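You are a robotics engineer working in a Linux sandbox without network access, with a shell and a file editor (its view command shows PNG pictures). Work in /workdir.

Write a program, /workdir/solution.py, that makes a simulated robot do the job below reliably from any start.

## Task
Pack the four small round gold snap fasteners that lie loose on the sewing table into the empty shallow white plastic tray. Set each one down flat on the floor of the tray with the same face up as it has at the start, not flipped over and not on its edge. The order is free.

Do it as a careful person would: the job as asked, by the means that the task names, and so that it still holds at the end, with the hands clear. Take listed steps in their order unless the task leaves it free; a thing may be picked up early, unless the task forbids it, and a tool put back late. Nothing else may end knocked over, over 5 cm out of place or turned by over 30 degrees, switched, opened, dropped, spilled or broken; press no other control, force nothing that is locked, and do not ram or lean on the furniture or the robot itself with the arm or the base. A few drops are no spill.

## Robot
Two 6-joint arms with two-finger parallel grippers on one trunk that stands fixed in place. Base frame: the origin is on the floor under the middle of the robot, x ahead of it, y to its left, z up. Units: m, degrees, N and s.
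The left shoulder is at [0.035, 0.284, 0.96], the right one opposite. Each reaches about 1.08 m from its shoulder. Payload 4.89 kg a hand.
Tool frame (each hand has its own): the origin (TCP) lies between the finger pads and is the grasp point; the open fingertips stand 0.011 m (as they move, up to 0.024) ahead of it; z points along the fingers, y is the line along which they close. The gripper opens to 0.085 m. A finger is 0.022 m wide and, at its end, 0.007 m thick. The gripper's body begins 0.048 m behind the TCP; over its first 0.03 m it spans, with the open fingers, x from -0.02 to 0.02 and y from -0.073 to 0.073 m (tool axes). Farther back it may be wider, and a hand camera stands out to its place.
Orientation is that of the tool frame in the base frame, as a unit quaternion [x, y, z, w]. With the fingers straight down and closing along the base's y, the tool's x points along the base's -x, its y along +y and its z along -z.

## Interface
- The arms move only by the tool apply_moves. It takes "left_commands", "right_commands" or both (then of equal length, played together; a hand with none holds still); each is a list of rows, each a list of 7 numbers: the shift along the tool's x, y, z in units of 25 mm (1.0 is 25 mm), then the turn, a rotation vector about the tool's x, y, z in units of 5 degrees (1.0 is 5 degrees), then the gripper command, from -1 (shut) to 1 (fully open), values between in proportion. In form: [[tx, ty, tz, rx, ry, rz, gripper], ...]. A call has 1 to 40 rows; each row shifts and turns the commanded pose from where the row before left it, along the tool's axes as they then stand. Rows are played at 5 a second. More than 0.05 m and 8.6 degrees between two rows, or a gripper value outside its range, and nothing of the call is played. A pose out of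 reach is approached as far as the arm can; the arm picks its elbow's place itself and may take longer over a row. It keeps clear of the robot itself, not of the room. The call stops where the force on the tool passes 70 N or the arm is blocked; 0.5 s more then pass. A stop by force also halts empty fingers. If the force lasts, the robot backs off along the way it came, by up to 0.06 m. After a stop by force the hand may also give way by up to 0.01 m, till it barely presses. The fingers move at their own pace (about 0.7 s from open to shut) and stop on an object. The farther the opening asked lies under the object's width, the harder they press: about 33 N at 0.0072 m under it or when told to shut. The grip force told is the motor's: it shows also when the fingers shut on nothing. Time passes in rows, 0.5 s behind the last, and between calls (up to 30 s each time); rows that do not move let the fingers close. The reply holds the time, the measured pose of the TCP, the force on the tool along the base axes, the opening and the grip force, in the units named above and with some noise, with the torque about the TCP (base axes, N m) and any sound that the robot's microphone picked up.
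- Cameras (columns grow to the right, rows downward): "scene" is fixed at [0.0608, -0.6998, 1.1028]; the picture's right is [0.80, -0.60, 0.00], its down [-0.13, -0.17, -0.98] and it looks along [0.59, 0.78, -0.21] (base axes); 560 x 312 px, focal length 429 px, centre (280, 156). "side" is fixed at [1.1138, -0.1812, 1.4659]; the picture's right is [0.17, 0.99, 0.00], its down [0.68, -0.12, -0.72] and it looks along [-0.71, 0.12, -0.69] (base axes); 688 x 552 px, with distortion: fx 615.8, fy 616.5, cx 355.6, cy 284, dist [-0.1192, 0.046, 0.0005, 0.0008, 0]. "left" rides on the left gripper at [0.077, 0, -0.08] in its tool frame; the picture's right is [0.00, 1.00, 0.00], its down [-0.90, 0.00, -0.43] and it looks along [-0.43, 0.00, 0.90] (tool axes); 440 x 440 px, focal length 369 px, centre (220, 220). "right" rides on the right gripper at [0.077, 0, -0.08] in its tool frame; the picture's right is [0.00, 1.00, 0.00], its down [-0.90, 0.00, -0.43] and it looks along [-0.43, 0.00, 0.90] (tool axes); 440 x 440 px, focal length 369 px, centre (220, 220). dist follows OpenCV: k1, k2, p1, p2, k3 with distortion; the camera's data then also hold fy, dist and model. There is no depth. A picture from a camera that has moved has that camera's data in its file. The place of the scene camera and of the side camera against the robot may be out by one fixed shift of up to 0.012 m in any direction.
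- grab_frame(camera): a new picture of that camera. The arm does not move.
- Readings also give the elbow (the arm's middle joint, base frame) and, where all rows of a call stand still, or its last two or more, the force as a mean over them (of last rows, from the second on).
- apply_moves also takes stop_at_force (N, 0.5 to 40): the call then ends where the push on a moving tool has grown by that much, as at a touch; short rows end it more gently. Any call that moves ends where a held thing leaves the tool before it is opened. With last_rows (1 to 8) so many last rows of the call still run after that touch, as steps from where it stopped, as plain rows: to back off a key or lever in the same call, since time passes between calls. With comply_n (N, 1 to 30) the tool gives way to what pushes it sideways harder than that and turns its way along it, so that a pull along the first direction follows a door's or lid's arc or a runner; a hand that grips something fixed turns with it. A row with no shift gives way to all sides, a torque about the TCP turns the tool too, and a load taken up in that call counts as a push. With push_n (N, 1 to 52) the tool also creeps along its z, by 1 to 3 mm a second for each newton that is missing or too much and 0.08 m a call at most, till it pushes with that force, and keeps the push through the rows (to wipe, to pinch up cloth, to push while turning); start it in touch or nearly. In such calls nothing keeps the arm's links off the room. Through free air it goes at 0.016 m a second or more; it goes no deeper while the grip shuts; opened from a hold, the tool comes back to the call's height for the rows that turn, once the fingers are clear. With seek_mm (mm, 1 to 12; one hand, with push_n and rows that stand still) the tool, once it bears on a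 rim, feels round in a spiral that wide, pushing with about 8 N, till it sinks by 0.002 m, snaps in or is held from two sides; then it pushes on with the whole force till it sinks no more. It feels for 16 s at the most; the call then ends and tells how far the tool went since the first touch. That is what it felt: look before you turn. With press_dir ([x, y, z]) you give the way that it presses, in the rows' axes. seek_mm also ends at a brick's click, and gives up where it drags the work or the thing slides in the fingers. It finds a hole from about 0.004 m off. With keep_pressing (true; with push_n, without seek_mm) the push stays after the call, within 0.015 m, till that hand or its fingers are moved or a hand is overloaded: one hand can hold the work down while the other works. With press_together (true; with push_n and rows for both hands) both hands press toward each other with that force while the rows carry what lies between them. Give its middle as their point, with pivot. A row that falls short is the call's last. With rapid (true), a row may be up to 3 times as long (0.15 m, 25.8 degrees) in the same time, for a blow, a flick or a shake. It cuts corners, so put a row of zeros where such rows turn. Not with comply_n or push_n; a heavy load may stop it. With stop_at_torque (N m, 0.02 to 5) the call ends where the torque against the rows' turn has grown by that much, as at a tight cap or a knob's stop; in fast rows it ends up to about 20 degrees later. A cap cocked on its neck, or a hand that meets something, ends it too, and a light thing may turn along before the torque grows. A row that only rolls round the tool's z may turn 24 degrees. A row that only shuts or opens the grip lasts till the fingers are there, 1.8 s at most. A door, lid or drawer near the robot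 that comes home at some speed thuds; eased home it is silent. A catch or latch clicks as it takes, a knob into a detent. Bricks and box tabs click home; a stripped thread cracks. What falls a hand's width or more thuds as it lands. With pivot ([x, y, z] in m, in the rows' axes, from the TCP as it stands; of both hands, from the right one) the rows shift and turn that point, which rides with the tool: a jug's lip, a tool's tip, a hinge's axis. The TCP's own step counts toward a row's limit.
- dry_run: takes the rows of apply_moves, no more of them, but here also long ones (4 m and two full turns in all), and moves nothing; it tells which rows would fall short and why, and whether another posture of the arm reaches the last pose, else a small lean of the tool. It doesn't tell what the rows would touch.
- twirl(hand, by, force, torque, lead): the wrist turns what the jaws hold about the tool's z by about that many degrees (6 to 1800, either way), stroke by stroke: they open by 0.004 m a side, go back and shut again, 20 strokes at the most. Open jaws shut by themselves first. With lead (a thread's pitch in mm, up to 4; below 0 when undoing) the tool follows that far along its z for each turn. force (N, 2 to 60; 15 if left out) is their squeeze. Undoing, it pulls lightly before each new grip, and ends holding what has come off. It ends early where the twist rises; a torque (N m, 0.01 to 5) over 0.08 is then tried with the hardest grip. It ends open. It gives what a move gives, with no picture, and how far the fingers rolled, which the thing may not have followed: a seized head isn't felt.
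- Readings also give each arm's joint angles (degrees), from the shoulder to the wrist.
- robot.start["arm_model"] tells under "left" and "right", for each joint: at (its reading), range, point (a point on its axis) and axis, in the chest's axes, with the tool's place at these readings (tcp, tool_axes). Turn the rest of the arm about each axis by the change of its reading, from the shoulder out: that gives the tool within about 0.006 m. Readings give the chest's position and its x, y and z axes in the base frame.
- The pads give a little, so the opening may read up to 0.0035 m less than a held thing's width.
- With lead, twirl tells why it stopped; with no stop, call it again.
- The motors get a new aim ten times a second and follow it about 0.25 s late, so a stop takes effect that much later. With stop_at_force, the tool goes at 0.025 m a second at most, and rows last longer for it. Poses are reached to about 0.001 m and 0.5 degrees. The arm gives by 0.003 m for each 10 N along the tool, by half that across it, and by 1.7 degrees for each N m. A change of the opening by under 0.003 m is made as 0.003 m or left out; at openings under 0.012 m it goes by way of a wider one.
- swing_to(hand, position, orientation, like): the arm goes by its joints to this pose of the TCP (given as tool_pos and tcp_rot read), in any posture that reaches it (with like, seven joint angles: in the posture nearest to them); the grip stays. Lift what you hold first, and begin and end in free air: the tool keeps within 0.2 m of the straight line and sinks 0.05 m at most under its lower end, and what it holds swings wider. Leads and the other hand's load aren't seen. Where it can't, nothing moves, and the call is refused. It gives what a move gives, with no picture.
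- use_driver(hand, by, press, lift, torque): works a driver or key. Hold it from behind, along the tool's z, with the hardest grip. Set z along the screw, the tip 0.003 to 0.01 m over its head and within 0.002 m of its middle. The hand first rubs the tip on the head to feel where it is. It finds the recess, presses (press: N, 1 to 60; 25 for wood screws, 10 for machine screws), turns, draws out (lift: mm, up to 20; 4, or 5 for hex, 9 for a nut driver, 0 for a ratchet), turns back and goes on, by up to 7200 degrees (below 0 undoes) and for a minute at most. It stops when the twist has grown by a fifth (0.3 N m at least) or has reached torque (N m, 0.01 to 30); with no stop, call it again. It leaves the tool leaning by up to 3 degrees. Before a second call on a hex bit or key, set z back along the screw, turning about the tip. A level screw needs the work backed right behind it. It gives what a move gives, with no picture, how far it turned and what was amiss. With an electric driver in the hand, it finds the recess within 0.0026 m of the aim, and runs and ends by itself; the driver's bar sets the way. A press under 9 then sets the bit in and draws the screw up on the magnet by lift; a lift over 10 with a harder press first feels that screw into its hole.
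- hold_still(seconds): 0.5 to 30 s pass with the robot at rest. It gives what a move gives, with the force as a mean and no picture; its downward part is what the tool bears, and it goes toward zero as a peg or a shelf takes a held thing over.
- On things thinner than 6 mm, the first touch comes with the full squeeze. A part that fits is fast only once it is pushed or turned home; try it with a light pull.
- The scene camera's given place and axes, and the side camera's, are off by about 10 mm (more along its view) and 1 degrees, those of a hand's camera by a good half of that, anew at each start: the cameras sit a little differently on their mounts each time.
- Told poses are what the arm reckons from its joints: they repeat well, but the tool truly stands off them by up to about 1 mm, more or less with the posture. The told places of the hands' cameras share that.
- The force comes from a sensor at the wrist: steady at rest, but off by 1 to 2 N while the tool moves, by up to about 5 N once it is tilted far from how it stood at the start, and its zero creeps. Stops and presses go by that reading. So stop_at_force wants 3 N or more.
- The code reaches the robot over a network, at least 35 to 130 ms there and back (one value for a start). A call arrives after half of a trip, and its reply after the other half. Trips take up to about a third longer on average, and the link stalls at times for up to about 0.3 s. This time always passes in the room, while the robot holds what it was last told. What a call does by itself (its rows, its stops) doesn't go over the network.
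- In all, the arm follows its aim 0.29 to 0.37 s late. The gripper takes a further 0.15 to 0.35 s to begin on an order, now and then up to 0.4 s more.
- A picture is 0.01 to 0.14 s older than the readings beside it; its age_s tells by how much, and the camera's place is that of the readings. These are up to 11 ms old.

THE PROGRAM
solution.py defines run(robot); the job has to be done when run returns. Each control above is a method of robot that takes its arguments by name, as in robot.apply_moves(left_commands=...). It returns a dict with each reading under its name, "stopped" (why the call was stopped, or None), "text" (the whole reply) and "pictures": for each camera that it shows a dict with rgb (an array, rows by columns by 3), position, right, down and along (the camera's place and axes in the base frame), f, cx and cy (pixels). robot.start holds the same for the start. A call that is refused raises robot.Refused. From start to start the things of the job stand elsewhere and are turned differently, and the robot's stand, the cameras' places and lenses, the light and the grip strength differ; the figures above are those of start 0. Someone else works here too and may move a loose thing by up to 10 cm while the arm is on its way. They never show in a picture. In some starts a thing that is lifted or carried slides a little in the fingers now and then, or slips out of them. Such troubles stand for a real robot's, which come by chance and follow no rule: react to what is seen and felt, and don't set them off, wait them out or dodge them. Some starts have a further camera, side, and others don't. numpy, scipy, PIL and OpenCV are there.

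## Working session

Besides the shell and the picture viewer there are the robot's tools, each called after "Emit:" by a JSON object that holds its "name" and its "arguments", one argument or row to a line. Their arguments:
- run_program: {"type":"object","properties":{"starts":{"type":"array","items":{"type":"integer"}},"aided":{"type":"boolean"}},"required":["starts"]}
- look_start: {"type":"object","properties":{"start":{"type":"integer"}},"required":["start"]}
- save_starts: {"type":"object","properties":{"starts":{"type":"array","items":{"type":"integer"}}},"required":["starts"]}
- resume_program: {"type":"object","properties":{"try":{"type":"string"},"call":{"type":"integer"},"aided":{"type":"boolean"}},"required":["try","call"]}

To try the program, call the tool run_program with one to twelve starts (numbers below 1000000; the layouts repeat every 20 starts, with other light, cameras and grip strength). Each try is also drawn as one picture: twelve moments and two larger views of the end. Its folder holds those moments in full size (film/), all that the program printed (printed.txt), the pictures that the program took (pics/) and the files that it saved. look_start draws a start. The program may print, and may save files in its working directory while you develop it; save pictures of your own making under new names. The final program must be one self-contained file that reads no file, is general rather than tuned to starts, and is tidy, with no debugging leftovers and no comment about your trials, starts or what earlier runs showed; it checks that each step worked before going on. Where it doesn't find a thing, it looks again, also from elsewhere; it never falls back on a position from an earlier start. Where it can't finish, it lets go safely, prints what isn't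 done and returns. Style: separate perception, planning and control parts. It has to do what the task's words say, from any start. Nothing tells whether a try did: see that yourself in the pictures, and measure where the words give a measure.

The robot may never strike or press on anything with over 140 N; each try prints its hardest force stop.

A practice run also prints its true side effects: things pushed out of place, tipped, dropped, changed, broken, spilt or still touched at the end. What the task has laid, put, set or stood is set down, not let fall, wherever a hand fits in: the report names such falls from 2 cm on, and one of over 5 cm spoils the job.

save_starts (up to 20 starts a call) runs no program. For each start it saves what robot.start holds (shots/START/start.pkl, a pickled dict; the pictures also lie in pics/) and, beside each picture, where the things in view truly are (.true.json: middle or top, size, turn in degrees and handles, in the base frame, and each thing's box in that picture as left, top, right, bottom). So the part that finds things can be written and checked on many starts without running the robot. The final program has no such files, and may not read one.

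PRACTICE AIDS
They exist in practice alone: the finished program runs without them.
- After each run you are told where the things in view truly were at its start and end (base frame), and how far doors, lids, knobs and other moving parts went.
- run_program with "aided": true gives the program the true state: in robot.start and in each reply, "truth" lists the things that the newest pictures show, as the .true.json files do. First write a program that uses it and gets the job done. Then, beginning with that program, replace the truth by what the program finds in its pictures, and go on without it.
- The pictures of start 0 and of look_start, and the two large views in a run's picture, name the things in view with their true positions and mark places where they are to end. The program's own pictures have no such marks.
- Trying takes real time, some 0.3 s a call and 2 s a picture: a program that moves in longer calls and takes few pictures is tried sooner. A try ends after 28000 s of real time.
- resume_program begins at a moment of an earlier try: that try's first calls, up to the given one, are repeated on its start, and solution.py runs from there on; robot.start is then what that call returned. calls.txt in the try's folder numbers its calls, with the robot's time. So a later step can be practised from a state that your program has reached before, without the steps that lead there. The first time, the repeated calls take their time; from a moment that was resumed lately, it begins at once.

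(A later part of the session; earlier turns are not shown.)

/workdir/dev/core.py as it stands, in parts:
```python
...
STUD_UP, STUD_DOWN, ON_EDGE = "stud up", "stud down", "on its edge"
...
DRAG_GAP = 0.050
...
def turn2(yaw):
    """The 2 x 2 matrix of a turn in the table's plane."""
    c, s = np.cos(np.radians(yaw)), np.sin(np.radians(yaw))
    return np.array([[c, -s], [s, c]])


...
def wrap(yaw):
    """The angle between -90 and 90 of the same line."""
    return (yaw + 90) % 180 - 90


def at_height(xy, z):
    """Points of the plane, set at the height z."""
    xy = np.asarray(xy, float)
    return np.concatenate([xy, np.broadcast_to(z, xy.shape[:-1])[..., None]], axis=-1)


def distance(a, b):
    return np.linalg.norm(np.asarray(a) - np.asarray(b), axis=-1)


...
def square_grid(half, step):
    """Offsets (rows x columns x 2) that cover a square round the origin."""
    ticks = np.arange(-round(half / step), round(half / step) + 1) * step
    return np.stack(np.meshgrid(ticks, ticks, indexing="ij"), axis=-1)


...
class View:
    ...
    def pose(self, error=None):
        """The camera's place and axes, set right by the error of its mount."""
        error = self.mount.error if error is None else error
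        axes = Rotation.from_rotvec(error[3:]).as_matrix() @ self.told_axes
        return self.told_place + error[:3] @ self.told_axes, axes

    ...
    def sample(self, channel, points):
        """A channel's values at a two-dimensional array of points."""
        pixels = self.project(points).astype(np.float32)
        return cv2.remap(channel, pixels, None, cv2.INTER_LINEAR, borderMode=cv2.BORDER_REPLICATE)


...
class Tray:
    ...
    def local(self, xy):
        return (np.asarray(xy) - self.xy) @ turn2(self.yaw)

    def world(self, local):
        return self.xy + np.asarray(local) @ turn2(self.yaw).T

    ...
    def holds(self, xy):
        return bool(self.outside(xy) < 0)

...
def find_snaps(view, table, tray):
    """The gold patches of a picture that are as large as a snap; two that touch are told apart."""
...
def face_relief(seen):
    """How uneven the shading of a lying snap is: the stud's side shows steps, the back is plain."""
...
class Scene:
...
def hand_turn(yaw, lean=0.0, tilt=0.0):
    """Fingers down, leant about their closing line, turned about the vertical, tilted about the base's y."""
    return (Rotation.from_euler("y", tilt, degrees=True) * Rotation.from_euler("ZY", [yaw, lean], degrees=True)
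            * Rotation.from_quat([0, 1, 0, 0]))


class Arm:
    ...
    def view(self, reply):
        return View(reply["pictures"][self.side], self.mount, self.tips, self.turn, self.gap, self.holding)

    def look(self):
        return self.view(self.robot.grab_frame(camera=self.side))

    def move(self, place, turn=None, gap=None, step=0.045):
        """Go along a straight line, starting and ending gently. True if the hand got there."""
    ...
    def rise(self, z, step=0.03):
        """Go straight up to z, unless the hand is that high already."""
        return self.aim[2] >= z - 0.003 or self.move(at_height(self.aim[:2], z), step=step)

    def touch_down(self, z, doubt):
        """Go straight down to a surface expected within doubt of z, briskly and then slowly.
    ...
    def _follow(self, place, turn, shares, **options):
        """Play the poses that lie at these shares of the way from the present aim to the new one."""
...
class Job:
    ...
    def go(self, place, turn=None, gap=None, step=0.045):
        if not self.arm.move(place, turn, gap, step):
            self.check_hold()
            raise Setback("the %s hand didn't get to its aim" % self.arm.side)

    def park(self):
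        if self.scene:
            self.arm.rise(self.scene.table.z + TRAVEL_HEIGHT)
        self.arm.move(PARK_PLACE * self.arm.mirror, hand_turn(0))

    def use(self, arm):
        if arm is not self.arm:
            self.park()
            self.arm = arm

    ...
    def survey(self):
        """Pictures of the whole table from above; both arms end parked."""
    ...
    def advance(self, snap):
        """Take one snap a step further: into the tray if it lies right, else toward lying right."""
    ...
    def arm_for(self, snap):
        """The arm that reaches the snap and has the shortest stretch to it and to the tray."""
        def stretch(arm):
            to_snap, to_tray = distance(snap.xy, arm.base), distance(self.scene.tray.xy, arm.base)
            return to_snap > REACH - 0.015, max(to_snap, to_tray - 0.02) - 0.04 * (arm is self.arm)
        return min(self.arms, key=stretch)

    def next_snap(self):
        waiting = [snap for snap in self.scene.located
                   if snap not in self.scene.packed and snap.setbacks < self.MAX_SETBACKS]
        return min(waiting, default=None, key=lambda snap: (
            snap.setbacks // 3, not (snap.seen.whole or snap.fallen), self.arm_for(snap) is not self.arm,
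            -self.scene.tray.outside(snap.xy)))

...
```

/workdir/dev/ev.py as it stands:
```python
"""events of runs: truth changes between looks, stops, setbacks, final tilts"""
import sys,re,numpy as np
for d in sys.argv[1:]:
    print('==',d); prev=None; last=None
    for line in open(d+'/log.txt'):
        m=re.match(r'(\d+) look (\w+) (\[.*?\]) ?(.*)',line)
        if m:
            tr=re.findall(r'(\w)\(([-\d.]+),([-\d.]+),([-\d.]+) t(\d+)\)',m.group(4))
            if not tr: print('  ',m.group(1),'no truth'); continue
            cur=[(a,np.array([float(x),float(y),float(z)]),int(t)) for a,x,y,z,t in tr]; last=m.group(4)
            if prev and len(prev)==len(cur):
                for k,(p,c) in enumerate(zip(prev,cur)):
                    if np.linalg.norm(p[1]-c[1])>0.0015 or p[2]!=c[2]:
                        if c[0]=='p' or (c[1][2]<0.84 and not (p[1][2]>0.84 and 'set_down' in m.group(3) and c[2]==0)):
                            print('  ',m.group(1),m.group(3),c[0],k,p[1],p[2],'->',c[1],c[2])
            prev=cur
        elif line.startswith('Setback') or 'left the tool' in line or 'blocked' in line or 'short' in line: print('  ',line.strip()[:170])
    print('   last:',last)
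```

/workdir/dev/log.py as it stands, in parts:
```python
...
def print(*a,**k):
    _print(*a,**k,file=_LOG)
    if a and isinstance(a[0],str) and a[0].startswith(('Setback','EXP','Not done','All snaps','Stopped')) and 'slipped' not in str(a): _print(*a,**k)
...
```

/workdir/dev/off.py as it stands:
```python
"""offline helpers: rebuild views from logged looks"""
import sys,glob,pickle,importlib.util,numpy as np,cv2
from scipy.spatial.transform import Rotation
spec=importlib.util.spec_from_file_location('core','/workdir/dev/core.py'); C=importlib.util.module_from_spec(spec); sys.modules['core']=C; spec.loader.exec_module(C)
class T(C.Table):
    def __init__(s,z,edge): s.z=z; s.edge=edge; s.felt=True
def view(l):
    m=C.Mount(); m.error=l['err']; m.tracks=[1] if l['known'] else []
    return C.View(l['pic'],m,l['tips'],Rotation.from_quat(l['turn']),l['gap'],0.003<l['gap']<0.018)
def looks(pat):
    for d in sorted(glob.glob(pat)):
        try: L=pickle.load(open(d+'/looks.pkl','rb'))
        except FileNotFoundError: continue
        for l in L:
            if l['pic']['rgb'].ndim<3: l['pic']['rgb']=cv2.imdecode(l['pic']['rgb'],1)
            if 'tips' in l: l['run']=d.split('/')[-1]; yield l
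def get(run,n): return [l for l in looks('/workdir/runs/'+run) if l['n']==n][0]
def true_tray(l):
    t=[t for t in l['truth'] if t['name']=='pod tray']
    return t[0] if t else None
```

```bash
cd /workdir; python3 dev/ev.py runs/011_start{4,9,15} | cut -c1-200 | grep -v "Setback: a snap slipped"; echo; grep -nE "find_attitude|plan_drag|EXP|Setback" runs/011_start9/log.txt | cut -c1-150 | head -60
```

```text
== runs/011_start4
   33 ['look_at', 'search', 'check_hold'] s 0 [ 0.671 -0.202  0.802] 0 -> [0.654 0.149 0.802] 0
   48 ['look_at', 'search', 'check_hold'] s 1 [0.711 0.    0.802] 0 -> [0.563 0.101 0.806] 0
   68 ['look_at', 'search', 'check_hold'] s 3 [0.532 0.396 0.802] 0 -> [0.559 0.099 0.811] 0
   Setback: the snap isn't where it was left
   142 ['find_again', 'drag', 'advance'] s 1 [0.563 0.101 0.806] 0 -> [0.579 0.074 0.806] 0
   142 ['find_again', 'drag', 'advance'] s 3 [0.559 0.099 0.811] 0 -> [0.577 0.069 0.811] 0
   last: s(0.613,0.068,0.806 t0) s(0.569,0.021,0.806 t0) s(0.605,0.015,0.806 t0) s(0.567,0.021,0.811 t0) p(0.594,0.044,0.817 t0)
== runs/011_start9
   35 no truth
   37 no truth
   39 no truth
   41 no truth
   43 no truth
   54 ['look_at', 'search', 'check_hold'] s 1 [ 0.71  -0.221  0.802] 0 -> [0.655 0.128 0.806] 180
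   54 ['look_at', 'search', 'check_hold'] s 3 [0.707 0.328 0.802] 0 -> [0.684 0.102 0.811] 90
   Setback: the fingers didn't shut on the snap
   66 ['sight', 'examine', 'advance'] s 2 [0.488 0.22  0.802] 0 -> [0.545 0.171 0.802] 0
   Setback: a snap isn't where it was
   80 ['look_at', 'search', 'check_hold'] s 0 [ 0.563 -0.113  0.802] 0 -> [ 0.674 -0.01   0.811] 90
   131 ['find_again', 'set_down', 'lay'] s 3 [0.684 0.102 0.811] 90 -> [0.68  0.319 0.807] 90
   150 ['find_again', 'drag', 'advance'] s 0 [ 0.674 -0.01   0.811] 90 -> [ 0.67  -0.036  0.811] 90
   150 ['find_again', 'drag', 'advance'] s 1 [0.655 0.128 0.806] 180 -> [0.637 0.099 0.806] 180
   150 ['find_again', 'drag', 'advance'] s 2 [0.701 0.037 0.806] 0 -> [0.692 0.014 0.806] 0
   150 ['find_again', 'drag', 'advance'] p 4 [0.67  0.047 0.817] 0 -> [0.661 0.021 0.817] 0
   168 ['find_again', 'drag', 'advance'] s 0 [ 0.67  -0.036  0.811] 90 -> [ 0.667 -0.03   0.806] 0
   168 ['find_again', 'drag', 'advance'] s 1 [0.637 0.099 0.806] 180 -> [0.637 0.097 0.806] 180
   168 ['find_again', 'drag', 'advance'] s 2 [0.692 0.014 0.806] 0 -> [0.691 0.012 0.806] 0
   168 ['find_again', 'drag', 'advance'] p 4 [0.661 0.021 0.817] 0 -> [0.66  0.019 0.817] 0
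   263 ['find_again', 'set_down', 'lay'] s 3 [0.68  0.319 0.807] 90 -> [0.677 0.307 0.802] 0
   last: s(0.664,-0.012,0.806 t0) s(0.637,0.097,0.806 t180) s(0.690,0.012,0.806 t0) s(0.653,0.051,0.806 t0) p(0.660,0.019,0.817 t0)
== runs/011_start15
   33 ['look_at', 'search', 'check_hold'] s 0 [ 0.696 -0.234  0.802] 0 -> [0.561 0.042 0.806] 180
   43 88.5 right 16 [0.6425, -0.0255, 0.8745] gap 0.014 33.8 F [1.6, 0.3, 0.1] stopped in row 10 (right hand): the arm was blocked (hand on something ['the right wrist leant
   Setback: the right hand didn't get to its aim
   50 ['look_at_tray', 'work', 'run'] s 1 [ 0.676 -0.171  0.802] 0 -> [ 0.66  -0.108  0.802] 0
   71 ['find_again', 'set_down', 'lay'] s 0 [0.561 0.042 0.806] 180 -> [ 0.516 -0.228  0.802] 180
   92 ['find_again', 'set_down', 'lay'] s 0 [ 0.516 -0.228  0.802] 180 -> [ 0.52  -0.223  0.802] 0
   107 no truth
   109 no truth
   111 no truth
   113 no truth
   120 no truth
   126 ['find_again', 'set_down', 'put_in_tray'] s 0 [ 0.52  -0.223  0.802] 0 -> [0.558 0.059 0.806] 180
   126 ['find_again', 'set_down', 'put_in_tray'] s 1 [ 0.66  -0.108  0.802] 0 -> [0.614 0.062 0.806] 0
   214 no truth
   216 no truth
   218 no truth
   220 no truth
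   222 no truth
   235 ['find_again', 'set_down', 'lay'] s 0 [0.558 0.059 0.806] 180 -> [0.514 0.275 0.807] 90
   256 ['find_again', 'set_down', 'lay'] s 0 [0.514 0.275 0.807] 90 -> [0.511 0.284 0.802] 0
   last: s(0.579,0.051,0.806 t0) s(0.614,0.062,0.806 t0) s(0.631,0.012,0.806 t0) s(0.597,0.000,0.806 t0) p(0.607,0.032,0.817 t0)

38:    find_attitude -> Att(stud up 0.7078,-0.2191 stud 0 misfit 0.091 relief 0.081)
45:    find_attitude -> Att(stud up 0.7086,-0.2198 stud 0 misfit 0.083 relief 0.127)
46:    find_attitude -> Att(stud up 0.7103,-0.2212 stud 0 misfit 0.079 relief 0.126)
62:EXP drop corner 
63:Setback: a snap slipped out of the fingers
71:    find_attitude -> Att(stud up 0.7109,0.3204 stud 0 misfit 0.064 relief 0.079)
78:    find_attitude -> Att(stud up 0.7096,0.3230 stud 0 misfit 0.074 relief 0.125)
79:    find_attitude -> Att(stud up 0.7075,0.3287 stud 0 misfit 0.098 relief 0.123)
93:EXP drop corner (-82,38 z6 t180) (-43,45 z11 t90)
94:Setback: a snap slipped out of the fingers
102:    find_attitude -> Att(stud up 0.4886,0.2200 stud 0 misfit 0.120 relief 0.090)
103:    find_attitude -> Att(stud up 0.4886,0.2200 stud 0 misfit 0.121 relief 0.090)
110:Setback: the fingers didn't shut on the snap
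115:Setback: a snap isn't where it was
123:    find_attitude -> Att(stud up 0.5634,-0.1124 stud 0 misfit 0.110 relief 0.111)
124:    find_attitude -> Att(stud up 0.5634,-0.1124 stud 0 misfit 0.110 relief 0.111)
137:EXP drop corner (39,-32 z11 t90) (-82,38 z6 t180) (-43,45 z11 t90)
138:Setback: a snap slipped out of the fingers
150:    find_attitude -> Att(stud up 0.5455,0.1710 stud 0 misfit 0.111 relief 0.099)
151:    find_attitude -> Att(stud up 0.5455,0.1710 stud 0 misfit 0.112 relief 0.099)
174:    find_attitude -> Att(stud up 0.7007,0.0374 stud 0 misfit 0.047 relief 0.089)
181:    find_attitude -> Att(stud up 0.7007,0.0374 stud 0 misfit 0.050 relief 0.102)
197:    find_attitude -> Att(on its edge 0.6834,0.1011 stud 156 misfit 0.141 relief 0.110)
204:    find_attitude -> Att(on its edge 0.6839,0.1012 stud 156 misfit 0.152 relief 0.138)
235:    find_attitude -> Att(stud down 0.6538,0.1277 stud 0 misfit 0.075 relief 0.023)
242:    find_attitude -> Att(stud down 0.6541,0.1278 stud 0 misfit 0.082 relief 0.019)
244:    plan_drag -> (Spot(0.6341,0.1483 yaw 38.4 lean 0 gap 0.050 room 0.0048), array([-0.0175, -0.0303]))
265:    find_attitude -> Att(on its edge 0.6694,-0.0366 stud -78 misfit 0.118 relief 0.136)
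272:    find_attitude -> Att(on its edge 0.6696,-0.0356 stud -78 misfit 0.264 relief 0.117)
274:    plan_drag -> (Spot(0.6614,-0.0628 yaw -16.8 lean 0 gap 0.050 room 0.0097), array([-0.0175,  0.0303]))
292:    find_attitude -> Att(stud down 0.6354,0.0974 stud 0 misfit 0.079 relief 0.023)
299:    find_attitude -> Att(stud down 0.6361,0.0973 stud 0 misfit 0.077 relief 0.020)
313:    find_attitude -> Att(stud up 0.6668,-0.0297 stud 0 misfit 0.049 relief 0.154)
320:    find_attitude -> Att(stud up 0.6669,-0.0298 stud 0 misfit 0.047 relief 0.105)
343:    find_attitude -> Att(stud up 0.6640,-0.0118 stud 0 misfit 0.049 relief 0.105)
350:    find_attitude -> Att(stud up 0.6639,-0.0119 stud 0 misfit 0.051 relief 0.111)
366:    find_attitude -> Att(stud up 0.6912,0.0121 stud 0 misfit 0.050 relief 0.099)
373:    find_attitude -> Att(stud up 0.6912,0.0122 stud 0 misfit 0.049 relief 0.105)
396:    find_attitude -> Att(stud up 0.6906,0.0128 stud 0 misfit 0.048 relief 0.117)
403:    find_attitude -> Att(stud up 0.6905,0.0127 stud 0 misfit 0.051 relief 0.109)
415:    find_attitude -> Att(on its edge 0.6798,0.3193 stud 90 misfit 0.171 relief 0.260)
422:    find_attitude -> Att(on its edge 0.6798,0.3196 stud 90 misfit 0.123 relief 0.251)
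447:    find_attitude -> Att(stud up 0.6768,0.3077 stud 0 misfit 0.098 relief 0.092)
448:    find_attitude -> Att(stud up 0.6769,0.3077 stud 0 misfit 0.098 relief 0.092)
469:    find_attitude -> Att(stud up 0.6530,0.0518 stud 0 misfit 0.052 relief 0.111)
476:    find_attitude -> Att(stud up 0.6530,0.0516 stud 0 misfit 0.053 relief 0.110)
486:EXP end (27,-18 z6 t0) (-72,36 z6 t180) (27,18 z6 t0) (-27,17 z6 t0)
```

```bash
cd /workdir; grep -n "blocked" runs/011_start15/log.txt | cut -c1-420; sed -n 244,252p runs/011_start9/log.txt | cut -c1-170
cat > dev/exp_probe.py <<'E'

def dev_main(job):
    first=[a.view(job.robot.start) for a in job.arms]
    job.scene=scene=Scene(first+job.survey())
    snap=job.next_snap(); job.use(job.arm_for(snap)); job.advance(snap)
    arm=job.arm
    def truth():
        arm.look(); T=job.robot.truth
        t=[t for t in T if t['name']=='pod tray'][0]; tray=Tray(np.array(t['centre'][:2]),t['yaw'])
        s=min([t for t in T if t['name'][0]=='s'],key=lambda t:distance(t['centre'][:2],tray.xy))
        return tray,np.array(s['centre'])
    # drag variants
    for press,twist in ((0.0001,0),(0.0003,0),(0.0004,6),(0.0008,6),(0.0004,12)):
        tray,s=truth(); yaw=wrap(tray.yaw)
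        pull=0.012*(tray.xy-s[:2])/distance(tray.xy,s[:2])
        off=np.array([0,DRAG_GAP/2+0.0035])*np.sign((s[:2]-tray.xy)@turn2(yaw)[:,1])*-1
        gap=0.02; off=off/abs(off[1])*(gap/2+0.0035)
        job.go(at_height(s[:2]+turn2(yaw)@off,scene.table.z+0.048),hand_turn(yaw),gap)
        z=arm.touch_down(scene.table.z+0.009,0.006)
        arm.move(arm.aim-[0,0,0.0005+press]); arm.move(arm.aim+[0,0,0.0005]); f=arm.reading[arm.side+'_ft_force']
        zz=arm.aim[2]; n=8 if twist else 1
        for k in range(1,n+1):
            y=yaw+twist*(-1)**k
            arm.move(at_height(s[:2]+pull*k/n+turn2(y)@off,zz),hand_turn(y),step=0.004)
        arm.rise(scene.table.z+0.048)
        t2,s2=truth()
        print('EXP drag',press,twist,'touch',round(z,4),'F',f,'tray moved',np.round(1000*(t2.xy-tray.xy)),'snap in tray',np.round(1000*(t2.local(s2[:2])-tray.local(s[:2]))))
    # finger profile
    for mode in ('back','side'):
        tray,s=truth(); sign=-np.sign(tray.local(s[:2])[0])
        reach=0.0105+0.008 if mode=='back' else 0.011
        xy=tray.world([sign*(0.081-reach-0.0015),0]); yaw=wrap(tray.yaw+(90 if mode=='back' else 0))
        job.go(at_height(xy,scene.table.z+0.048),hand_turn(yaw),0.021)
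        out=[]
        for h in (0.028,0.02,0.015,0.011,0.008,0.005):
            r=arm.touch_down(scene.table.z+h+0.0005,0.0005); t2,_=truth()
            out.append((h,r,np.round(1000*tray.local(t2.xy)).tolist()))
            if r: break
        print('EXP',mode,out)
        arm.rise(scene.table.z+0.048)
    job.park()
E
cat dev/core.py dev/log.py dev/exp_probe.py > solution.py
```

```text
77:43 88.5 right 16 [0.6425, -0.0255, 0.8745] gap 0.014 33.8 F [1.6, 0.3, 0.1] stopped in row 10 (right hand): the arm was blocked (hand on something ['the right wrist leant on something, up to 75 N', 'hardest press of base, trunk or arm so far: 38 N', 'stops so far: 1']
    plan_drag -> (Spot(0.6341,0.1483 yaw 38.4 lean 0 gap 0.050 room 0.0048), array([-0.0175, -0.0303]))
143 271.4 left 7 [0.6341, 0.1492, 0.8715] gap 0.05 0.0 F [-0.4, 0.1, 0.0]  
144 273.1 left 5 [0.6344, 0.1495, 0.8476] gap 0.05 0.3 F [-0.3, -0.1, 0.0]  
145 276.7 left 15 [0.6345, 0.1491, 0.8292] gap 0.05 0.1 F [-0.6, -0.3, 0.5] stopped in row 15 (left hand): the force on the tool changed by as muc 
146 277.8 left 2 [0.6342, 0.1496, 0.8292] gap 0.05 0.8 F [-0.3, -1.4, 1.9]  
147 281.4 left 15 [0.6169, 0.1196, 0.829] gap 0.05 0.4 F [-0.5, 1.0, 2.6]  
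148 283.3 left 6 [0.6164, 0.119, 0.8715] gap 0.05 0.1 F [-0.9, -0.6, -0.4]  
149 285.8 left 9 [0.6358, 0.098, 0.8717] gap 0.0301 0.0 F [-1.1, 0.3, -0.5]  
150 look left ['find_again', 'drag', 'advance'] s(0.670,-0.036,0.811 t90) s(0.637,0.099,0.806 t180) s(0.692,0.014,0.806 t0) s(0.680,0.319,0.807 t90) p(0.661,0.021,0.817 t
```

Emit:
{"name": "run_program", "arguments": {
  "starts": [4],
  "aided": true
}}

```text
start 4: the program crashed; ended at 106 s after 53 calls; force stops 0; side effects: none; picture: runs/012_start4/film.png
truly, at the start (base frame, m): snap fastener middle [0.671, -0.202, 0.802], turned -92.0 degrees; pod tray top [0.594, 0.044, 0.804], turned -101.0 degrees; snap fastener middle [0.711, 0.0, 0.802], turned 45.0 degrees; snap fastener middle [0.639, 0.252, 0.802], turned 59.0 degrees; snap fastener middle [0.532, 0.396, 0.802], turned 68.0 degrees; pincushion middle [0.805, 0.286, 0.831], turned 93.0 degrees; sewing machine stitch length dial middle [0.928, 0.323, 1.015], turned to 60.0 degrees (shut 0.0, open 120.0); quilted coaster middle [0.811, 0.436, 0.802], turned 93.0 degrees; sewing machine run button middle [0.933, 0.323, 0.91], slid to -0.0 (shut 0.0, open 0.004); sewing machine power switch middle [0.894, 0.341, 0.838], slid to 0.0 (shut 0.0, open 0.018); pod tray middle [0.594, 0.044, 0.817], turned -101.0 degrees; leather tab middle [0.821, 0.186, 0.801], turned -177.0 degrees; thread spool middle [0.987, 0.427, 1.096], turned 93.0 degrees; quilted coaster middle [0.803, 0.576, 0.802], turned 93.0 degrees; sewing machine hand wheel middle [0.996, 0.264, 1.015], turned to -0.0 degrees (shut 0.0, open 360.0); little wreath middle [0.876, -0.251, 0.811], turned 93.0 degrees
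truly, at the end (base frame, m): snap fastener middle [0.607, -0.006, 0.806], turned -87.0 degrees; pod tray top [0.586, 0.034, 0.804], turned -101.0 degrees; snap fastener middle [0.711, 0.0, 0.802], turned 45.0 degrees; snap fastener middle [0.639, 0.252, 0.802], turned 59.0 degrees; snap fastener middle [0.532, 0.396, 0.802], turned 68.0 degrees; pod tray middle [0.586, 0.034, 0.817], turned -101.0 degrees; leather tab middle [0.821, 0.186, 0.801], turned -177.0 degrees; pincushion middle [0.805, 0.286, 0.831], turned 93.0 degrees; snap press ram middle [0.909, 0.041, 0.938], slid to -0.0 (shut 0.0, open 0.06); snap press lever middle [0.892, 0.04, 1.08], turned to -0.0 degrees (shut 0.0, open 40.0); sewing machine power switch middle [0.894, 0.341, 0.838], slid to 0.0 (shut 0.0, open 0.018); little wreath middle [0.876, -0.251, 0.811], turned 93.0 degrees; sewing machine run button middle [0.933, 0.323, 0.91], slid to -0.0 (shut 0.0, open 0.004); thimble middle [0.762, 0.674, 0.811], turned 93.0 degrees; quilted coaster middle [0.811, 0.436, 0.802], turned 93.0 degrees; quilted coaster middle [0.803, 0.576, 0.802], turned 93.0 degrees
truly, parts that move: sewing machine stitch length dial turns from 0 (shut) to 120 (open) degrees: 60 at the start, 60 to 60 on the way, 60 at the end; sewing machine run button slides from 0 (shut) to 4 (open) mm: -0 at the start, -0 to -0 on the way, -0 at the end; sewing machine power switch slides from 0 (shut) to 18 (open) mm: 0 at the start, 0 to 0 on the way, 0 at the end; sewing machine hand wheel turns from 0 (shut) to 360 (open) degrees: -0 at the start, -0 to -0 on the way, -0 at the end; snap press lever turns from 0 (shut) to 40 (open) degrees: -0 at the start, -0 to -0 on the way, -0 at the end; snap press ram slides from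 0 (shut) to 60 (open) mm: -0 at the start, -0 to -0 on the way, -0 at the end; glue gun stand switch slides from 0 (shut) to 18 (open) mm: 0 at the start, 0 to 0 on the way, 0 at the end; glue gun trigger slides from 0 (shut) to 12 (open) mm: -0 at the start, -0 to -0 on the way, -0 at the end
Traceback (most recent call last):
  File "solution.py", line 1278, in run
    try: (dev_main(job) if 'dev_main' in globals() else job.run())
          ~~~~~~~~^^^^^
  File "solution.py", line 1308, in dev_main
    print('EXP drag',press,twist,'touch',round(z,4),'F',f,'tray moved',np.round(1000*(t2.xy-tray.xy)),'snap in tray',np.round(1000*(t2.local(s2[:2])-tray.local(s[:2]))))
                                         ~~~~~^^^^^
TypeError: type NoneType doesn't define __round__ method
```

```bash
cd /workdir; tail -12 runs/012_start4/log.txt | cut -c1-200
```

```text
    find_tray -> Tray(0.5925,0.0446 -100.4 seen 0.92 sup 1.00 weak 1.00)
    find_snaps -> [S(0.6138,0.0696 c1.02)]
45 look right ['truth', 'dev_main', 'run'] s(0.613,0.069,0.806 t0) s(0.711,0.000,0.802 t0) s(0.639,0.252,0.802 t0) s(0.532,0.396,0.802 t0) p(0.594,0.044,0.817 t0)
46 95.0 right 17 [0.6002, 0.0723, 0.8717] gap 0.0205 0.1 F [-0.3, -0.3, 0.4]  
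47 97.1 right 7 [0.6, 0.0724, 0.8387] gap 0.0205 0.0 F [0.1, -0.2, 0.3]  
48 99.7 right 9 [0.5995, 0.0726, 0.8281] gap 0.0205 0.5 F [-0.3, -0.2, 2.6]  
49 100.8 right 2 [0.5996, 0.0726, 0.828] gap 0.0205 0.1 F [-0.8, -0.6, 5.2]  
50 102.0 right 2 [0.5996, 0.0726, 0.828] gap 0.0205 0.4 F [-0.1, 0.0, 3.0]  
51 103.9 right 6 [0.5927, 0.0631, 0.8281] gap 0.0205 0.3 F [0.5, 0.5, 2.9]  
52 105.5 right 4 [0.5924, 0.0631, 0.8721] gap 0.0205 0.0 F [-0.1, -0.5, -0.1]  
53 look right ['truth', 'dev_main', 'run'] s(0.607,-0.006,0.806 t0) s(0.711,0.000,0.802 t0) s(0.639,0.252,0.802 t0) s(0.532,0.396,0.802 t0) p(0.586,0.034,0.817 t0)
table 0.7994 [-0.0551  0.4952] mounts [(array([0., 0., 0.]), array([0., 0., 0.])), (array([-3.7787, -2.9278,  3.7938]), array([0.119 , 0.4853, 0.1855]))]
```

```bash
cd /workdir; python3 - <<'E'
s=open('dev/exp_probe.py').read()
s=s.replace("job.advance(snap)\n","snap.first_face=STUD_DOWN\n    for k in range(8):\n        if not snap.packed: job.advance(snap)\n")
s=s.replace("round(z,4)","z").replace("scene.table.z+0.009,0.006","scene.table.z+0.007,0.008")
s=s.replace("arm.move(arm.aim-[0,0,0.0005+press]); arm.move(arm.aim+[0,0,0.0005]);","arm._follow(arm.aim-[0,0,press],arm.aim_turn,np.ones(3));")
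s=s.replace("pull=0.012*(tray.xy-s[:2])/distance(tray.xy,s[:2])","pull=0.015*(tray.xy-s[:2])/distance(tray.xy,s[:2])")
open('dev/exp_probe.py','w').write(s)
E
cat dev/core.py dev/log.py dev/exp_probe.py > solution.py
```

```text
(no output)
```

Emit:
{"name": "run_program", "arguments": {
  "starts": [4,0],
  "aided": true
}}

```text
start 4: the program crashed; ended at 194 s after 87 calls; force stops 0; side effects: none; picture: runs/013_start4/film.png
truly, at the start (base frame, m): snap fastener middle [0.671, -0.202, 0.802], turned -92.0 degrees; pod tray top [0.594, 0.044, 0.804], turned -101.0 degrees; snap fastener middle [0.711, 0.0, 0.802], turned 45.0 degrees; snap fastener middle [0.639, 0.252, 0.802], turned 59.0 degrees; snap fastener middle [0.532, 0.396, 0.802], turned 68.0 degrees; pincushion middle [0.805, 0.286, 0.831], turned 93.0 degrees; sewing machine stitch length dial middle [0.928, 0.323, 1.015], turned to 60.0 degrees (shut 0.0, open 120.0); quilted coaster middle [0.811, 0.436, 0.802], turned 93.0 degrees; sewing machine run button middle [0.933, 0.323, 0.91], slid to -0.0 (shut 0.0, open 0.004); sewing machine power switch middle [0.894, 0.341, 0.838], slid to 0.0 (shut 0.0, open 0.018); pod tray middle [0.594, 0.044, 0.817], turned -101.0 degrees; leather tab middle [0.821, 0.186, 0.801], turned -177.0 degrees; thread spool middle [0.987, 0.427, 1.096], turned 93.0 degrees; quilted coaster middle [0.803, 0.576, 0.802], turned 93.0 degrees; sewing machine hand wheel middle [0.996, 0.264, 1.015], turned to -0.0 degrees (shut 0.0, open 360.0); little wreath middle [0.876, -0.251, 0.811], turned 93.0 degrees
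truly, at the end (base frame, m): 
truly, parts that move: sewing machine stitch length dial turns from 0 (shut) to 120 (open) degrees: 60 at the start, 60 to 60 on the way, 60 at the end; sewing machine run button slides from 0 (shut) to 4 (open) mm: -0 at the start, -0 to -0 on the way, -0 at the end; sewing machine power switch slides from 0 (shut) to 18 (open) mm: 0 at the start, 0 to 0 on the way, 0 at the end; sewing machine hand wheel turns from 0 (shut) to 360 (open) degrees: -0 at the start, -0 to -0 on the way, -0 at the end; snap press lever turns from 0 (shut) to 40 (open) degrees: -0 at the start, -0 to -0 on the way, -0 at the end; snap press ram slides from 0 (shut) to 60 (open) mm: -0 at the start, -0 to -0 on the way, -0 at the end; glue gun stand switch slides from 0 (shut) to 18 (open) mm: 0 at the start, 0 to 0 on the way, 0 at the end; glue gun trigger slides from 0 (shut) to 12 (open) mm: -0 at the start, -0 to -0 on the way, -0 at the end
Traceback (most recent call last):
  File "solution.py", line 1278, in run
    try: (dev_main(job) if 'dev_main' in globals() else job.run())
          ~~~~~~~~^^^^^
  File "solution.py", line 1297, in dev_main
    tray,s=truth(); yaw=wrap(tray.yaw)
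           ~~~~~^^
  File "solution.py", line 1292, in truth
    t=[t for t in T if t['name']=='pod tray'][0]; tray=Tray(np.array(t['centre'][:2]),t['yaw'])
      ~~~~~~~~~~~~~~~~~~~~~~~~~~~~~~~~~~~~~~~^^^
IndexError: list index out of range

start 0: the program crashed; ended at 324 s after 165 calls; force stops 0; side effects: none; picture: runs/013_start0/film.png
truly, at the start (base frame, m): snap fastener middle [0.569, -0.06, 0.802], turned 83.0 degrees; pod tray top [0.649, -0.21, 0.804], turned 131.0 degrees; snap fastener middle [0.591, -0.343, 0.802], turned 0.0 degrees; snap fastener middle [0.683, 0.109, 0.802], turned 3.0 degrees; snap fastener middle [0.552, 0.161, 0.802], turned 24.0 degrees; pincushion middle [0.862, 0.156, 0.831], turned 88.0 degrees; pod tray middle [0.649, -0.21, 0.817], turned 131.0 degrees; sewing machine stitch length dial middle [0.988, 0.182, 1.015], turned to 60.0 degrees (shut 0.0, open 120.0); leather tab middle [0.869, 0.056, 0.801], turned 178.0 degrees; quilted coaster middle [0.882, 0.306, 0.802], turned 88.0 degrees; sewing machine power switch middle [0.956, 0.203, 0.838], slid to 0.0 (shut 0.0, open 0.018); snap press lever middle [0.927, -0.096, 1.08], turned to -0.0 degrees (shut 0.0, open 40.0); sewing machine hand wheel middle [1.051, 0.117, 1.015], turned to -0.0 degrees (shut 0.0, open 360.0); snap press ram middle [0.944, -0.097, 0.938], slid to -0.0 (shut 0.0, open 0.06); thread spool middle [1.056, 0.28, 1.096], turned 88.0 degrees; quilted coaster middle [0.886, 0.446, 0.802], turned 88.0 degrees
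truly, at the end (base frame, m): 
truly, parts that move: sewing machine stitch length dial turns from 0 (shut) to 120 (open) degrees: 60 at the start, 60 to 60 on the way, 60 at the end; sewing machine power switch slides from 0 (shut) to 18 (open) mm: 0 at the start, 0 to 0 on the way, 0 at the end; snap press lever turns from 0 (shut) to 40 (open) degrees: -0 at the start, -0 to -0 on the way, -0 at the end; sewing machine hand wheel turns from 0 (shut) to 360 (open) degrees: -0 at the start, -0 to -0 on the way, -0 at the end; snap press ram slides from 0 (shut) to 60 (open) mm: -0 at the start, -0 to -0 on the way, -0 at the end; glue gun stand switch slides from 0 (shut) to 18 (open) mm: 0 at the start, 0 to 0 on the way, 0 at the end
EXP drag 0.0001 0 touch 0.8093002398812588 F [0.4, -0.7, 1.3] tray moved [0. 0.] snap in tray [7. 5.]
Traceback (most recent call last):
  File "solution.py", line 1278, in run
    try: (dev_main(job) if 'dev_main' in globals() else job.run())
          ~~~~~~~~^^^^^
  File "solution.py", line 1309, in dev_main
    t2,s2=truth()
          ~~~~~^^
  File "solution.py", line 1292, in truth
    t=[t for t in T if t['name']=='pod tray'][0]; tray=Tray(np.array(t['centre'][:2]),t['yaw'])
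      ~~~~~~~~~~~~~~~~~~~~~~~~~~~~~~~~~~~~~~~^^^
IndexError: list index out of range
```

```bash
cd /workdir; python3 dev/ev.py runs/013_start{4,0} | cut -c1-200; grep -E "find_attitude" runs/013_start4/log.txt | tail -3; tail -22 runs/013_start0/log.txt | cut -c1-160
```

```text
== runs/013_start4
   35 ['find_again', 'set_down', 'lay'] s 0 [ 0.671 -0.202  0.802] 0 -> [ 0.674 -0.217  0.807] 90
   56 no truth
   58 no truth
   60 no truth
   62 no truth
   64 no truth
   78 no truth
   80 no truth
   82 no truth
   84 no truth
   86 no truth
   87 no truth
   last: s(0.615,0.069,0.847 t180) s(0.711,0.000,0.802 t0) s(0.639,0.252,0.802 t0) s(0.532,0.396,0.802 t0) p(0.594,0.044,0.817 t0)
== runs/013_start0
   35 ['find_again', 'set_down', 'lay'] s 3 [0.552 0.161 0.802] 0 -> [ 0.576 -0.451  0.802] 0
   52 ['find_again', 'set_down', 'lay'] s 3 [ 0.576 -0.451  0.802] 0 -> [ 0.575 -0.434  0.802] 0
   69 ['find_again', 'set_down', 'lay'] s 3 [ 0.575 -0.434  0.802] 0 -> [ 0.575 -0.451  0.802] 0
   86 ['find_again', 'set_down', 'lay'] s 3 [ 0.575 -0.451  0.802] 0 -> [ 0.567 -0.432  0.802] 0
   102 ['find_again', 'set_down', 'lay'] s 3 [ 0.567 -0.432  0.802] 0 -> [ 0.575 -0.452  0.802] 0
   119 no truth
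   121 no truth
   123 no truth
   125 no truth
   127 no truth
   141 ['find_again', 'set_down', 'put_in_tray'] s 3 [ 0.686 -0.217  0.847] 180 -> [ 0.686 -0.217  0.806] 180
   157 ['truth', 'dev_main', 'run'] s 3 [ 0.686 -0.217  0.806] 180 -> [ 0.678 -0.215  0.806] 180
   165 no truth
   last: s(0.569,-0.060,0.802 t0) s(0.591,-0.343,0.802 t0) s(0.683,0.109,0.802 t0) s(0.678,-0.215,0.806 t180) p(0.649,-0.210,0.817 t0)
    find_attitude -> Att(stud down 0.6773,-0.2236 stud 0 misfit 0.104 relief 0.019)
    find_attitude -> Att(stud down 0.6143,0.0689 stud 0 misfit 0.057 relief 0.029)
    find_attitude -> Att(stud down 0.6146,0.0689 stud 0 misfit 0.053 relief 0.021)
148 301.4 right 19 [0.6309, -0.2139, 0.994] gap 0.0304 0.1 F [0.6, -0.7, 0.3]  
149 look right ['look_at_tray', 'advance', 'dev_main'] s(0.569,-0.060,0.802 t0) s(0.591,-0.343,0.802 t0) s(0.683,0.109,0.802 t0) s(0.686,-0.217,0.806 t180) p(0.
    find_tray -> Tray(0.6498,-0.2105 -49.0 seen 0.90 sup 1.00 weak 1.00)
    find_snaps -> [S(0.6892,-0.2177 c1.01), S(0.5915,-0.3443 c1.12), S(0.5704,-0.0661 c0.23)]
150 look right ['truth', 'dev_main', 'run'] s(0.569,-0.060,0.802 t0) s(0.591,-0.343,0.802 t0) s(0.683,0.109,0.802 t0) s(0.686,-0.217,0.806 t180) p(0.649,-0.210,
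151 304.6 right 11 [0.6756, -0.2264, 0.8714] gap 0.0205 0.0 F [0.4, -0.5, 1.1]  
152 306.7 right 7 [0.6763, -0.2262, 0.8388] gap 0.0205 0.0 F [-0.1, -0.9, 1.2]  
153 308.4 right 11 [0.6761, -0.2263, 0.8333] gap 0.0205 0.1 F [0.1, -0.5, 1.6] stopped in row 6 (right hand): the force on the tool changed by as muc 
154 309.8 right 3 [0.6761, -0.2263, 0.8333] gap 0.0205 0.0 F [0.4, -0.7, 1.3]  
155 312.1 right 8 [0.6613, -0.2232, 0.8334] gap 0.0205 0.1 F [1.1, -0.7, 0.5]  
156 313.6 right 4 [0.6611, -0.2233, 0.8719] gap 0.0205 0.1 F [0.3, -0.3, -0.2]  
157 look right ['truth', 'dev_main', 'run'] s(0.569,-0.060,0.802 t0) s(0.591,-0.343,0.802 t0) s(0.683,0.109,0.802 t0) s(0.678,-0.215,0.806 t180) p(0.649,-0.210,
EXP drag 0.0001 0 touch 0.8093002398812588 F [0.4, -0.7, 1.3] tray moved [0. 0.] snap in tray [7. 5.]
158 look right ['truth', 'dev_main', 'run'] s(0.569,-0.060,0.802 t0) s(0.591,-0.343,0.802 t0) s(0.683,0.109,0.802 t0) s(0.678,-0.215,0.806 t180) p(0.649,-0.210,
159 314.9 right 2 [0.6674, -0.2238, 0.8717] gap 0.0205 0.1 F [0.0, -0.8, 0.4]  
160 317.0 right 7 [0.6677, -0.2239, 0.8391] gap 0.0205 0.0 F [0.3, -1.1, 0.6]  
161 319.1 right 11 [0.6679, -0.2239, 0.8335] gap 0.0205 0.0 F [0.0, -0.6, 1.4] stopped in row 7 (right hand): the force on the tool changed by as muc 
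162 320.4 right 3 [0.6679, -0.2238, 0.8335] gap 0.0205 0.0 F [0.3, -0.8, 1.0]  
163 322.5 right 7 [0.6527, -0.2216, 0.8332] gap 0.0205 0.0 F [0.4, -0.9, 0.8]  
164 324.1 right 4 [0.6529, -0.2217, 0.8717] gap 0.0205 0.0 F [0.4, -0.8, 0.1]  
165 look right ['truth', 'dev_main', 'run'] 
table 0.8000000479807596 [0.0192 0.5272] mounts [(array([0., 0., 0.]), array([0., 0., 0.])), (array([ 1.8814, -3.1124,  5.9423]), array([0.0002, 0.0663, 0.0418]
```

```bash
cd /workdir/dev; cat > t7.py <<'E'
from off import *
rows=[r for r in pickle.load(open('/tmp/rel2.pkl','rb')) if r['run']<'010']
for l in looks('/workdir/runs/01*'):
    if l.get('edge') is None or not l['known'] or l['tips'][2]>0.86 or 0.003<l['gap']<0.018: continue
    if 'sight' not in l['stack']: continue
    v=view(l)
    table=T(l['table_z'],l['edge']); tray=C.Tray(*l['tray'])
    found=C.find_snaps(v,table,tray)
    if not found: continue
    x=Rotation.from_quat(l['turn']).apply([1,0,0])[:2]
    s=min(found,key=lambda s:min(C.distance(s.xy,l['tips'][:2]),C.distance(s.xy,l['tips'][:2]+0.06*x)))
    if l['truth']: tilt=min([t for t in l['truth'] if t['name'][0]=='s'],key=lambda t:C.distance(t['centre'][:2],s.xy))['tilt']
    else: tilt=None
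    if tilt==90: continue
    off=C.square_grid(0.0092,0.0004)
    pts=C.at_height(s.xy+off,s.z)
    patch=np.dstack([v.sample(v.rgb[...,k].copy(),pts) for k in range(3)])
    cam=v.pose()[0]
    if tilt is None: tilt=180 if C.face_relief(s)<0.045 else 0
    rows.append(dict(tilt=tilt,run=l['run'],n=l['n'],patch=patch,tray=tray.holds(s.xy),cam=cam-C.at_height(s.xy,s.z),cover=s.cover))
pickle.dump(rows,open('/workdir/dev/rel3.pkl','wb'))
print(len(rows),sum(r['tilt']==180 for r in rows))
E
python3 t7.py; cat > t8.py <<'E'
import pickle,cv2,numpy as np,sys
rows=pickle.load(open('/workdir/dev/rel3.pkl','rb'))
t=np.arange(-23,24)*0.0004
U,V=np.meshgrid(t,t,indexing='ij'); R=np.hypot(U,V)
def rel(r,sig,rad,deg):
    g=np.log(r['patch'][...,1]+8); ins=R<=rad
    u,v=U[ins]/rad,V[ins]/rad
    A=np.column_stack([u**i*v**j for i in range(deg+1) for j in range(deg+1-i)])
    res=np.zeros_like(g); res[ins]=g[ins]-A@np.linalg.lstsq(A,g[ins],rcond=None)[0]
    if sig: res=cv2.GaussianBlur(res,(0,0),sig)
    return res[ins].std()
if __name__=='__main__':
  for deg in (1,2,3):
    for rad in (0.005,0.0055):
      for sig in (0,1):
        up=np.array([rel(r,sig,rad,deg) for r in rows if r['tilt']==0]); dn=np.array([rel(r,sig,rad,deg) for r in rows if r['tilt']==180])
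        print(deg,rad,sig,'up',np.round(np.percentile(up,[0,2,50]),4),'dn',np.round(np.percentile(dn,[50,90,100]),4),'ratio %.2f'%(up.min()/dn.max()))
  f=lambda r:rel(r,0,0.005,2)
  up=sorted([r for r in rows if r['tilt']==0],key=f); dn=sorted([r for r in rows if r['tilt']==180],key=f)[::-1]
  def tile(r):
    im=cv2.resize(np.clip(r['patch'][...,::-1]*1.3,0,255).astype(np.uint8),(140,140),interpolation=cv2.INTER_CUBIC); cv2.putText(im,'%.3f %s'%(f(r),r['run'][1:3]+'_'+r['run'][9:]),(2,12),0,0.42,(255,0,0),1); return im
  cv2.imwrite('/workdir/pics/a.png',np.vstack([np.hstack([tile(r) for r in g]) for g in (up[:8],up[8:160:19],dn[:8])]))
E
python3 t8.py
```

```text
423 58
1 0.005 0 up [0.0423 0.0622 0.1226] dn [0.0123 0.022  0.0291] ratio 1.46
1 0.005 1 up [0.0329 0.0495 0.0978] dn [0.0085 0.0163 0.0249] ratio 1.32
1 0.0055 0 up [0.042  0.0647 0.1251] dn [0.0131 0.0217 0.0301] ratio 1.39
1 0.0055 1 up [0.0336 0.0534 0.1018] dn [0.009  0.0176 0.0262] ratio 1.28
2 0.005 0 up [0.0352 0.0509 0.0959] dn [0.0105 0.0165 0.0218] ratio 1.62
2 0.005 1 up [0.0258 0.0398 0.072 ] dn [0.0073 0.0118 0.0166] ratio 1.56
2 0.0055 0 up [0.0333 0.0516 0.0959] dn [0.0115 0.0165 0.0236] ratio 1.41
2 0.0055 1 up [0.025  0.04   0.0748] dn [0.0076 0.0119 0.0193] ratio 1.30
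3 0.005 0 up [0.0308 0.0428 0.077 ] dn [0.0097 0.0148 0.0193] ratio 1.59
3 0.005 1 up [0.0202 0.0302 0.0546] dn [0.0063 0.0099 0.0129] ratio 1.56
3 0.0055 0 up [0.0313 0.044  0.0809] dn [0.0101 0.0159 0.0198] ratio 1.59
3 0.0055 1 up [0.0219 0.0329 0.0582] dn [0.0067 0.0106 0.0137] ratio 1.60
```

View /workdir/pics/a.png

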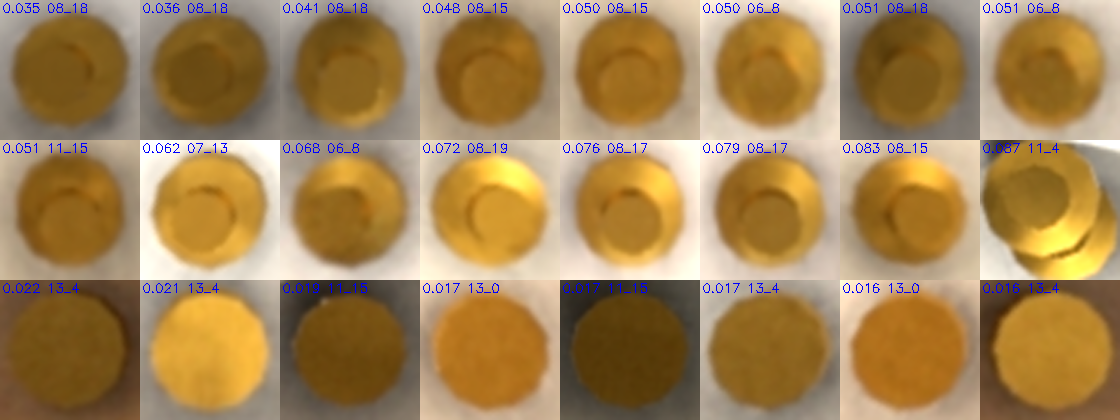

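```bash
cd /workdir/dev; cat > t10.py <<'E'
from t8 import *
from scipy.ndimage import gaussian_filter, map_coordinates
def arc(r,ch,sa,sr,mode,lo=0.003,hi=0.005):
    p=r['patch']; g=np.log({'g':p[...,1],'rg':(p[...,0]+p[...,1])/2}[ch]+8)
    c=-r['cam'][:2]/r['cam'][2]*0.004
    ang=np.linspace(0,2*np.pi,36,endpoint=False); rad=np.arange(0.002,0.0061,0.0004)
    P=c+rad[None,:,None]*np.stack([np.cos(ang),np.sin(ang)],-1)[:,None]
    ok=(np.linalg.norm(P[:,-2],axis=-1)<0.006)
    pol=map_coordinates(g,[P[...,0]/0.0004+23,P[...,1]/0.0004+23],order=1)
    if mode=='step': d=pol[:,3:-1]-pol[:,:-4]
    elif mode=='dev': d=pol[:,3:-1]-pol[:,:3].mean(axis=1,keepdims=True)
    elif mode=='groove': d=(pol[:,4:-1]+pol[:,:-5])/2-pol[:,2:-3]
    d=gaussian_filter(d*ok[:,None],(sa,sr),mode=('wrap','nearest'))
    return np.abs(d).max()
for ch in ('g','rg'):
  for mode in ('step','dev','groove'):
    for sa in (1.5,3,5):
        up=np.array([arc(r,ch,sa,0,mode) for r in rows if r['tilt']==0]); dn=np.array([arc(r,ch,sa,0,mode) for r in rows if r['tilt']==180])
        print(ch,mode,sa,'up',np.round(np.percentile(up,[0,2,50]),4),'dn',np.round(np.percentile(dn,[50,90,100]),4),'ratio %.2f %.2f'%(up.min()/dn.max(),np.percentile(up,2)/dn.max()))
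def net(r,deg,rad,k):
    g=np.log(r['patch'][...,1]+8); c=-r['cam'][:2]/r['cam'][2]*0.004
    def sd(ins,deg):
        u,v=U[ins]/rad,V[ins]/rad
        A=np.column_stack([u**i*v**j for i in range(deg+1) for j in range(deg+1-i)])
        return (g[ins]-A@np.linalg.lstsq(A,g[ins],rcond=None)[0]).std()
    return sd(R<=rad,deg)/(k+sd(np.hypot(U-c[0],V-c[1])<0.0026,1))
for deg in (1,2):
  for k in (0.002,0.005,0.01,0.02):
        up=np.array([net(r,deg,0.0055,k) for r in rows if r['tilt']==0]); dn=np.array([net(r,deg,0.0055,k) for r in rows if r['tilt']==180])
        print('net',deg,k,'up',np.round(np.percentile(up,[0,2,50]),3),'dn',np.round(np.percentile(dn,[50,90,100]),3),'ratio %.2f %.2f'%(up.min()/dn.max(),np.percentile(up,2)/dn.max()))
E
python3 t10.py
```

```text
g step 1.5 up [0.1643 0.1918 0.4222] dn [0.0241 0.0512 0.0595] ratio 2.76 3.22
g step 3 up [0.1204 0.1513 0.3259] dn [0.0163 0.0389 0.0462] ratio 2.61 3.27
g step 5 up [0.0822 0.115  0.2424] dn [0.0113 0.0284 0.0344] ratio 2.39 3.35
g dev 1.5 up [0.0929 0.184  0.4692] dn [0.0274 0.0814 0.1062] ratio 0.88 1.73
g dev 3 up [0.0791 0.15   0.3595] dn [0.0184 0.0683 0.0843] ratio 0.94 1.78
g dev 5 up [0.0691 0.1038 0.2608] dn [0.0129 0.0525 0.0663] ratio 1.04 1.57
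g groove 1.5 up [0.0613 0.0863 0.2016] dn [0.0108 0.019  0.0284] ratio 2.16 3.04
g groove 3 up [0.0377 0.062  0.1593] dn [0.0068 0.0113 0.0213] ratio 1.77 2.91
g groove 5 up [0.0215 0.0426 0.115 ] dn [0.0046 0.009  0.015 ] ratio 1.44 2.84
rg step 1.5 up [0.127  0.1619 0.3677] dn [0.0204 0.0489 0.0565] ratio 2.25 2.86
rg step 3 up [0.1034 0.1295 0.285 ] dn [0.0131 0.0388 0.0438] ratio 2.36 2.96
rg step 5 up [0.0706 0.0929 0.2105] dn [0.009  0.0285 0.0328] ratio 2.15 2.84
rg dev 1.5 up [0.0877 0.1677 0.4239] dn [0.0244 0.0766 0.1069] ratio 0.82 1.57
rg dev 3 up [0.0757 0.1318 0.3259] dn [0.0155 0.066  0.0865] ratio 0.87 1.52
rg dev 5 up [0.0647 0.0907 0.2354] dn [0.0107 0.0477 0.0683] ratio 0.95 1.33
rg groove 1.5 up [0.0527 0.0677 0.1703] dn [0.0084 0.0151 0.0199] ratio 2.65 3.41
rg groove 3 up [0.0322 0.0466 0.1342] dn [0.0056 0.0104 0.0152] ratio 2.12 3.07
rg groove 5 up [0.0204 0.0308 0.0971] dn [0.0039 0.0079 0.0121] ratio 1.69 2.54
net 1 0.002 up [0.994 3.422 8.787] dn [1.037 1.519 2.189] ratio 0.45 1.56
net 1 0.005 up [0.969 2.914 7.352] dn [0.81  1.249 1.683] ratio 0.58 1.73
net 1 0.01 up [0.928 2.358 5.666] dn [0.599 1.003 1.271] ratio 0.73 1.85
net 1 0.02 up [0.857 1.763 3.842] dn [0.414 0.685 0.854] ratio 1.00 2.06
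net 2 0.002 up [0.752 2.54  6.672] dn [0.923 1.146 1.451] ratio 0.52 1.75
net 2 0.005 up [0.732 2.323 5.564] dn [0.727 0.939 1.065] ratio 0.69 2.18
net 2 0.01 up [0.702 2.007 4.235] dn [0.541 0.707 0.792] ratio 0.89 2.53
net 2 0.02 up [0.648 1.436 2.929] dn [0.368 0.471 0.578] ratio 1.12 2.49
```

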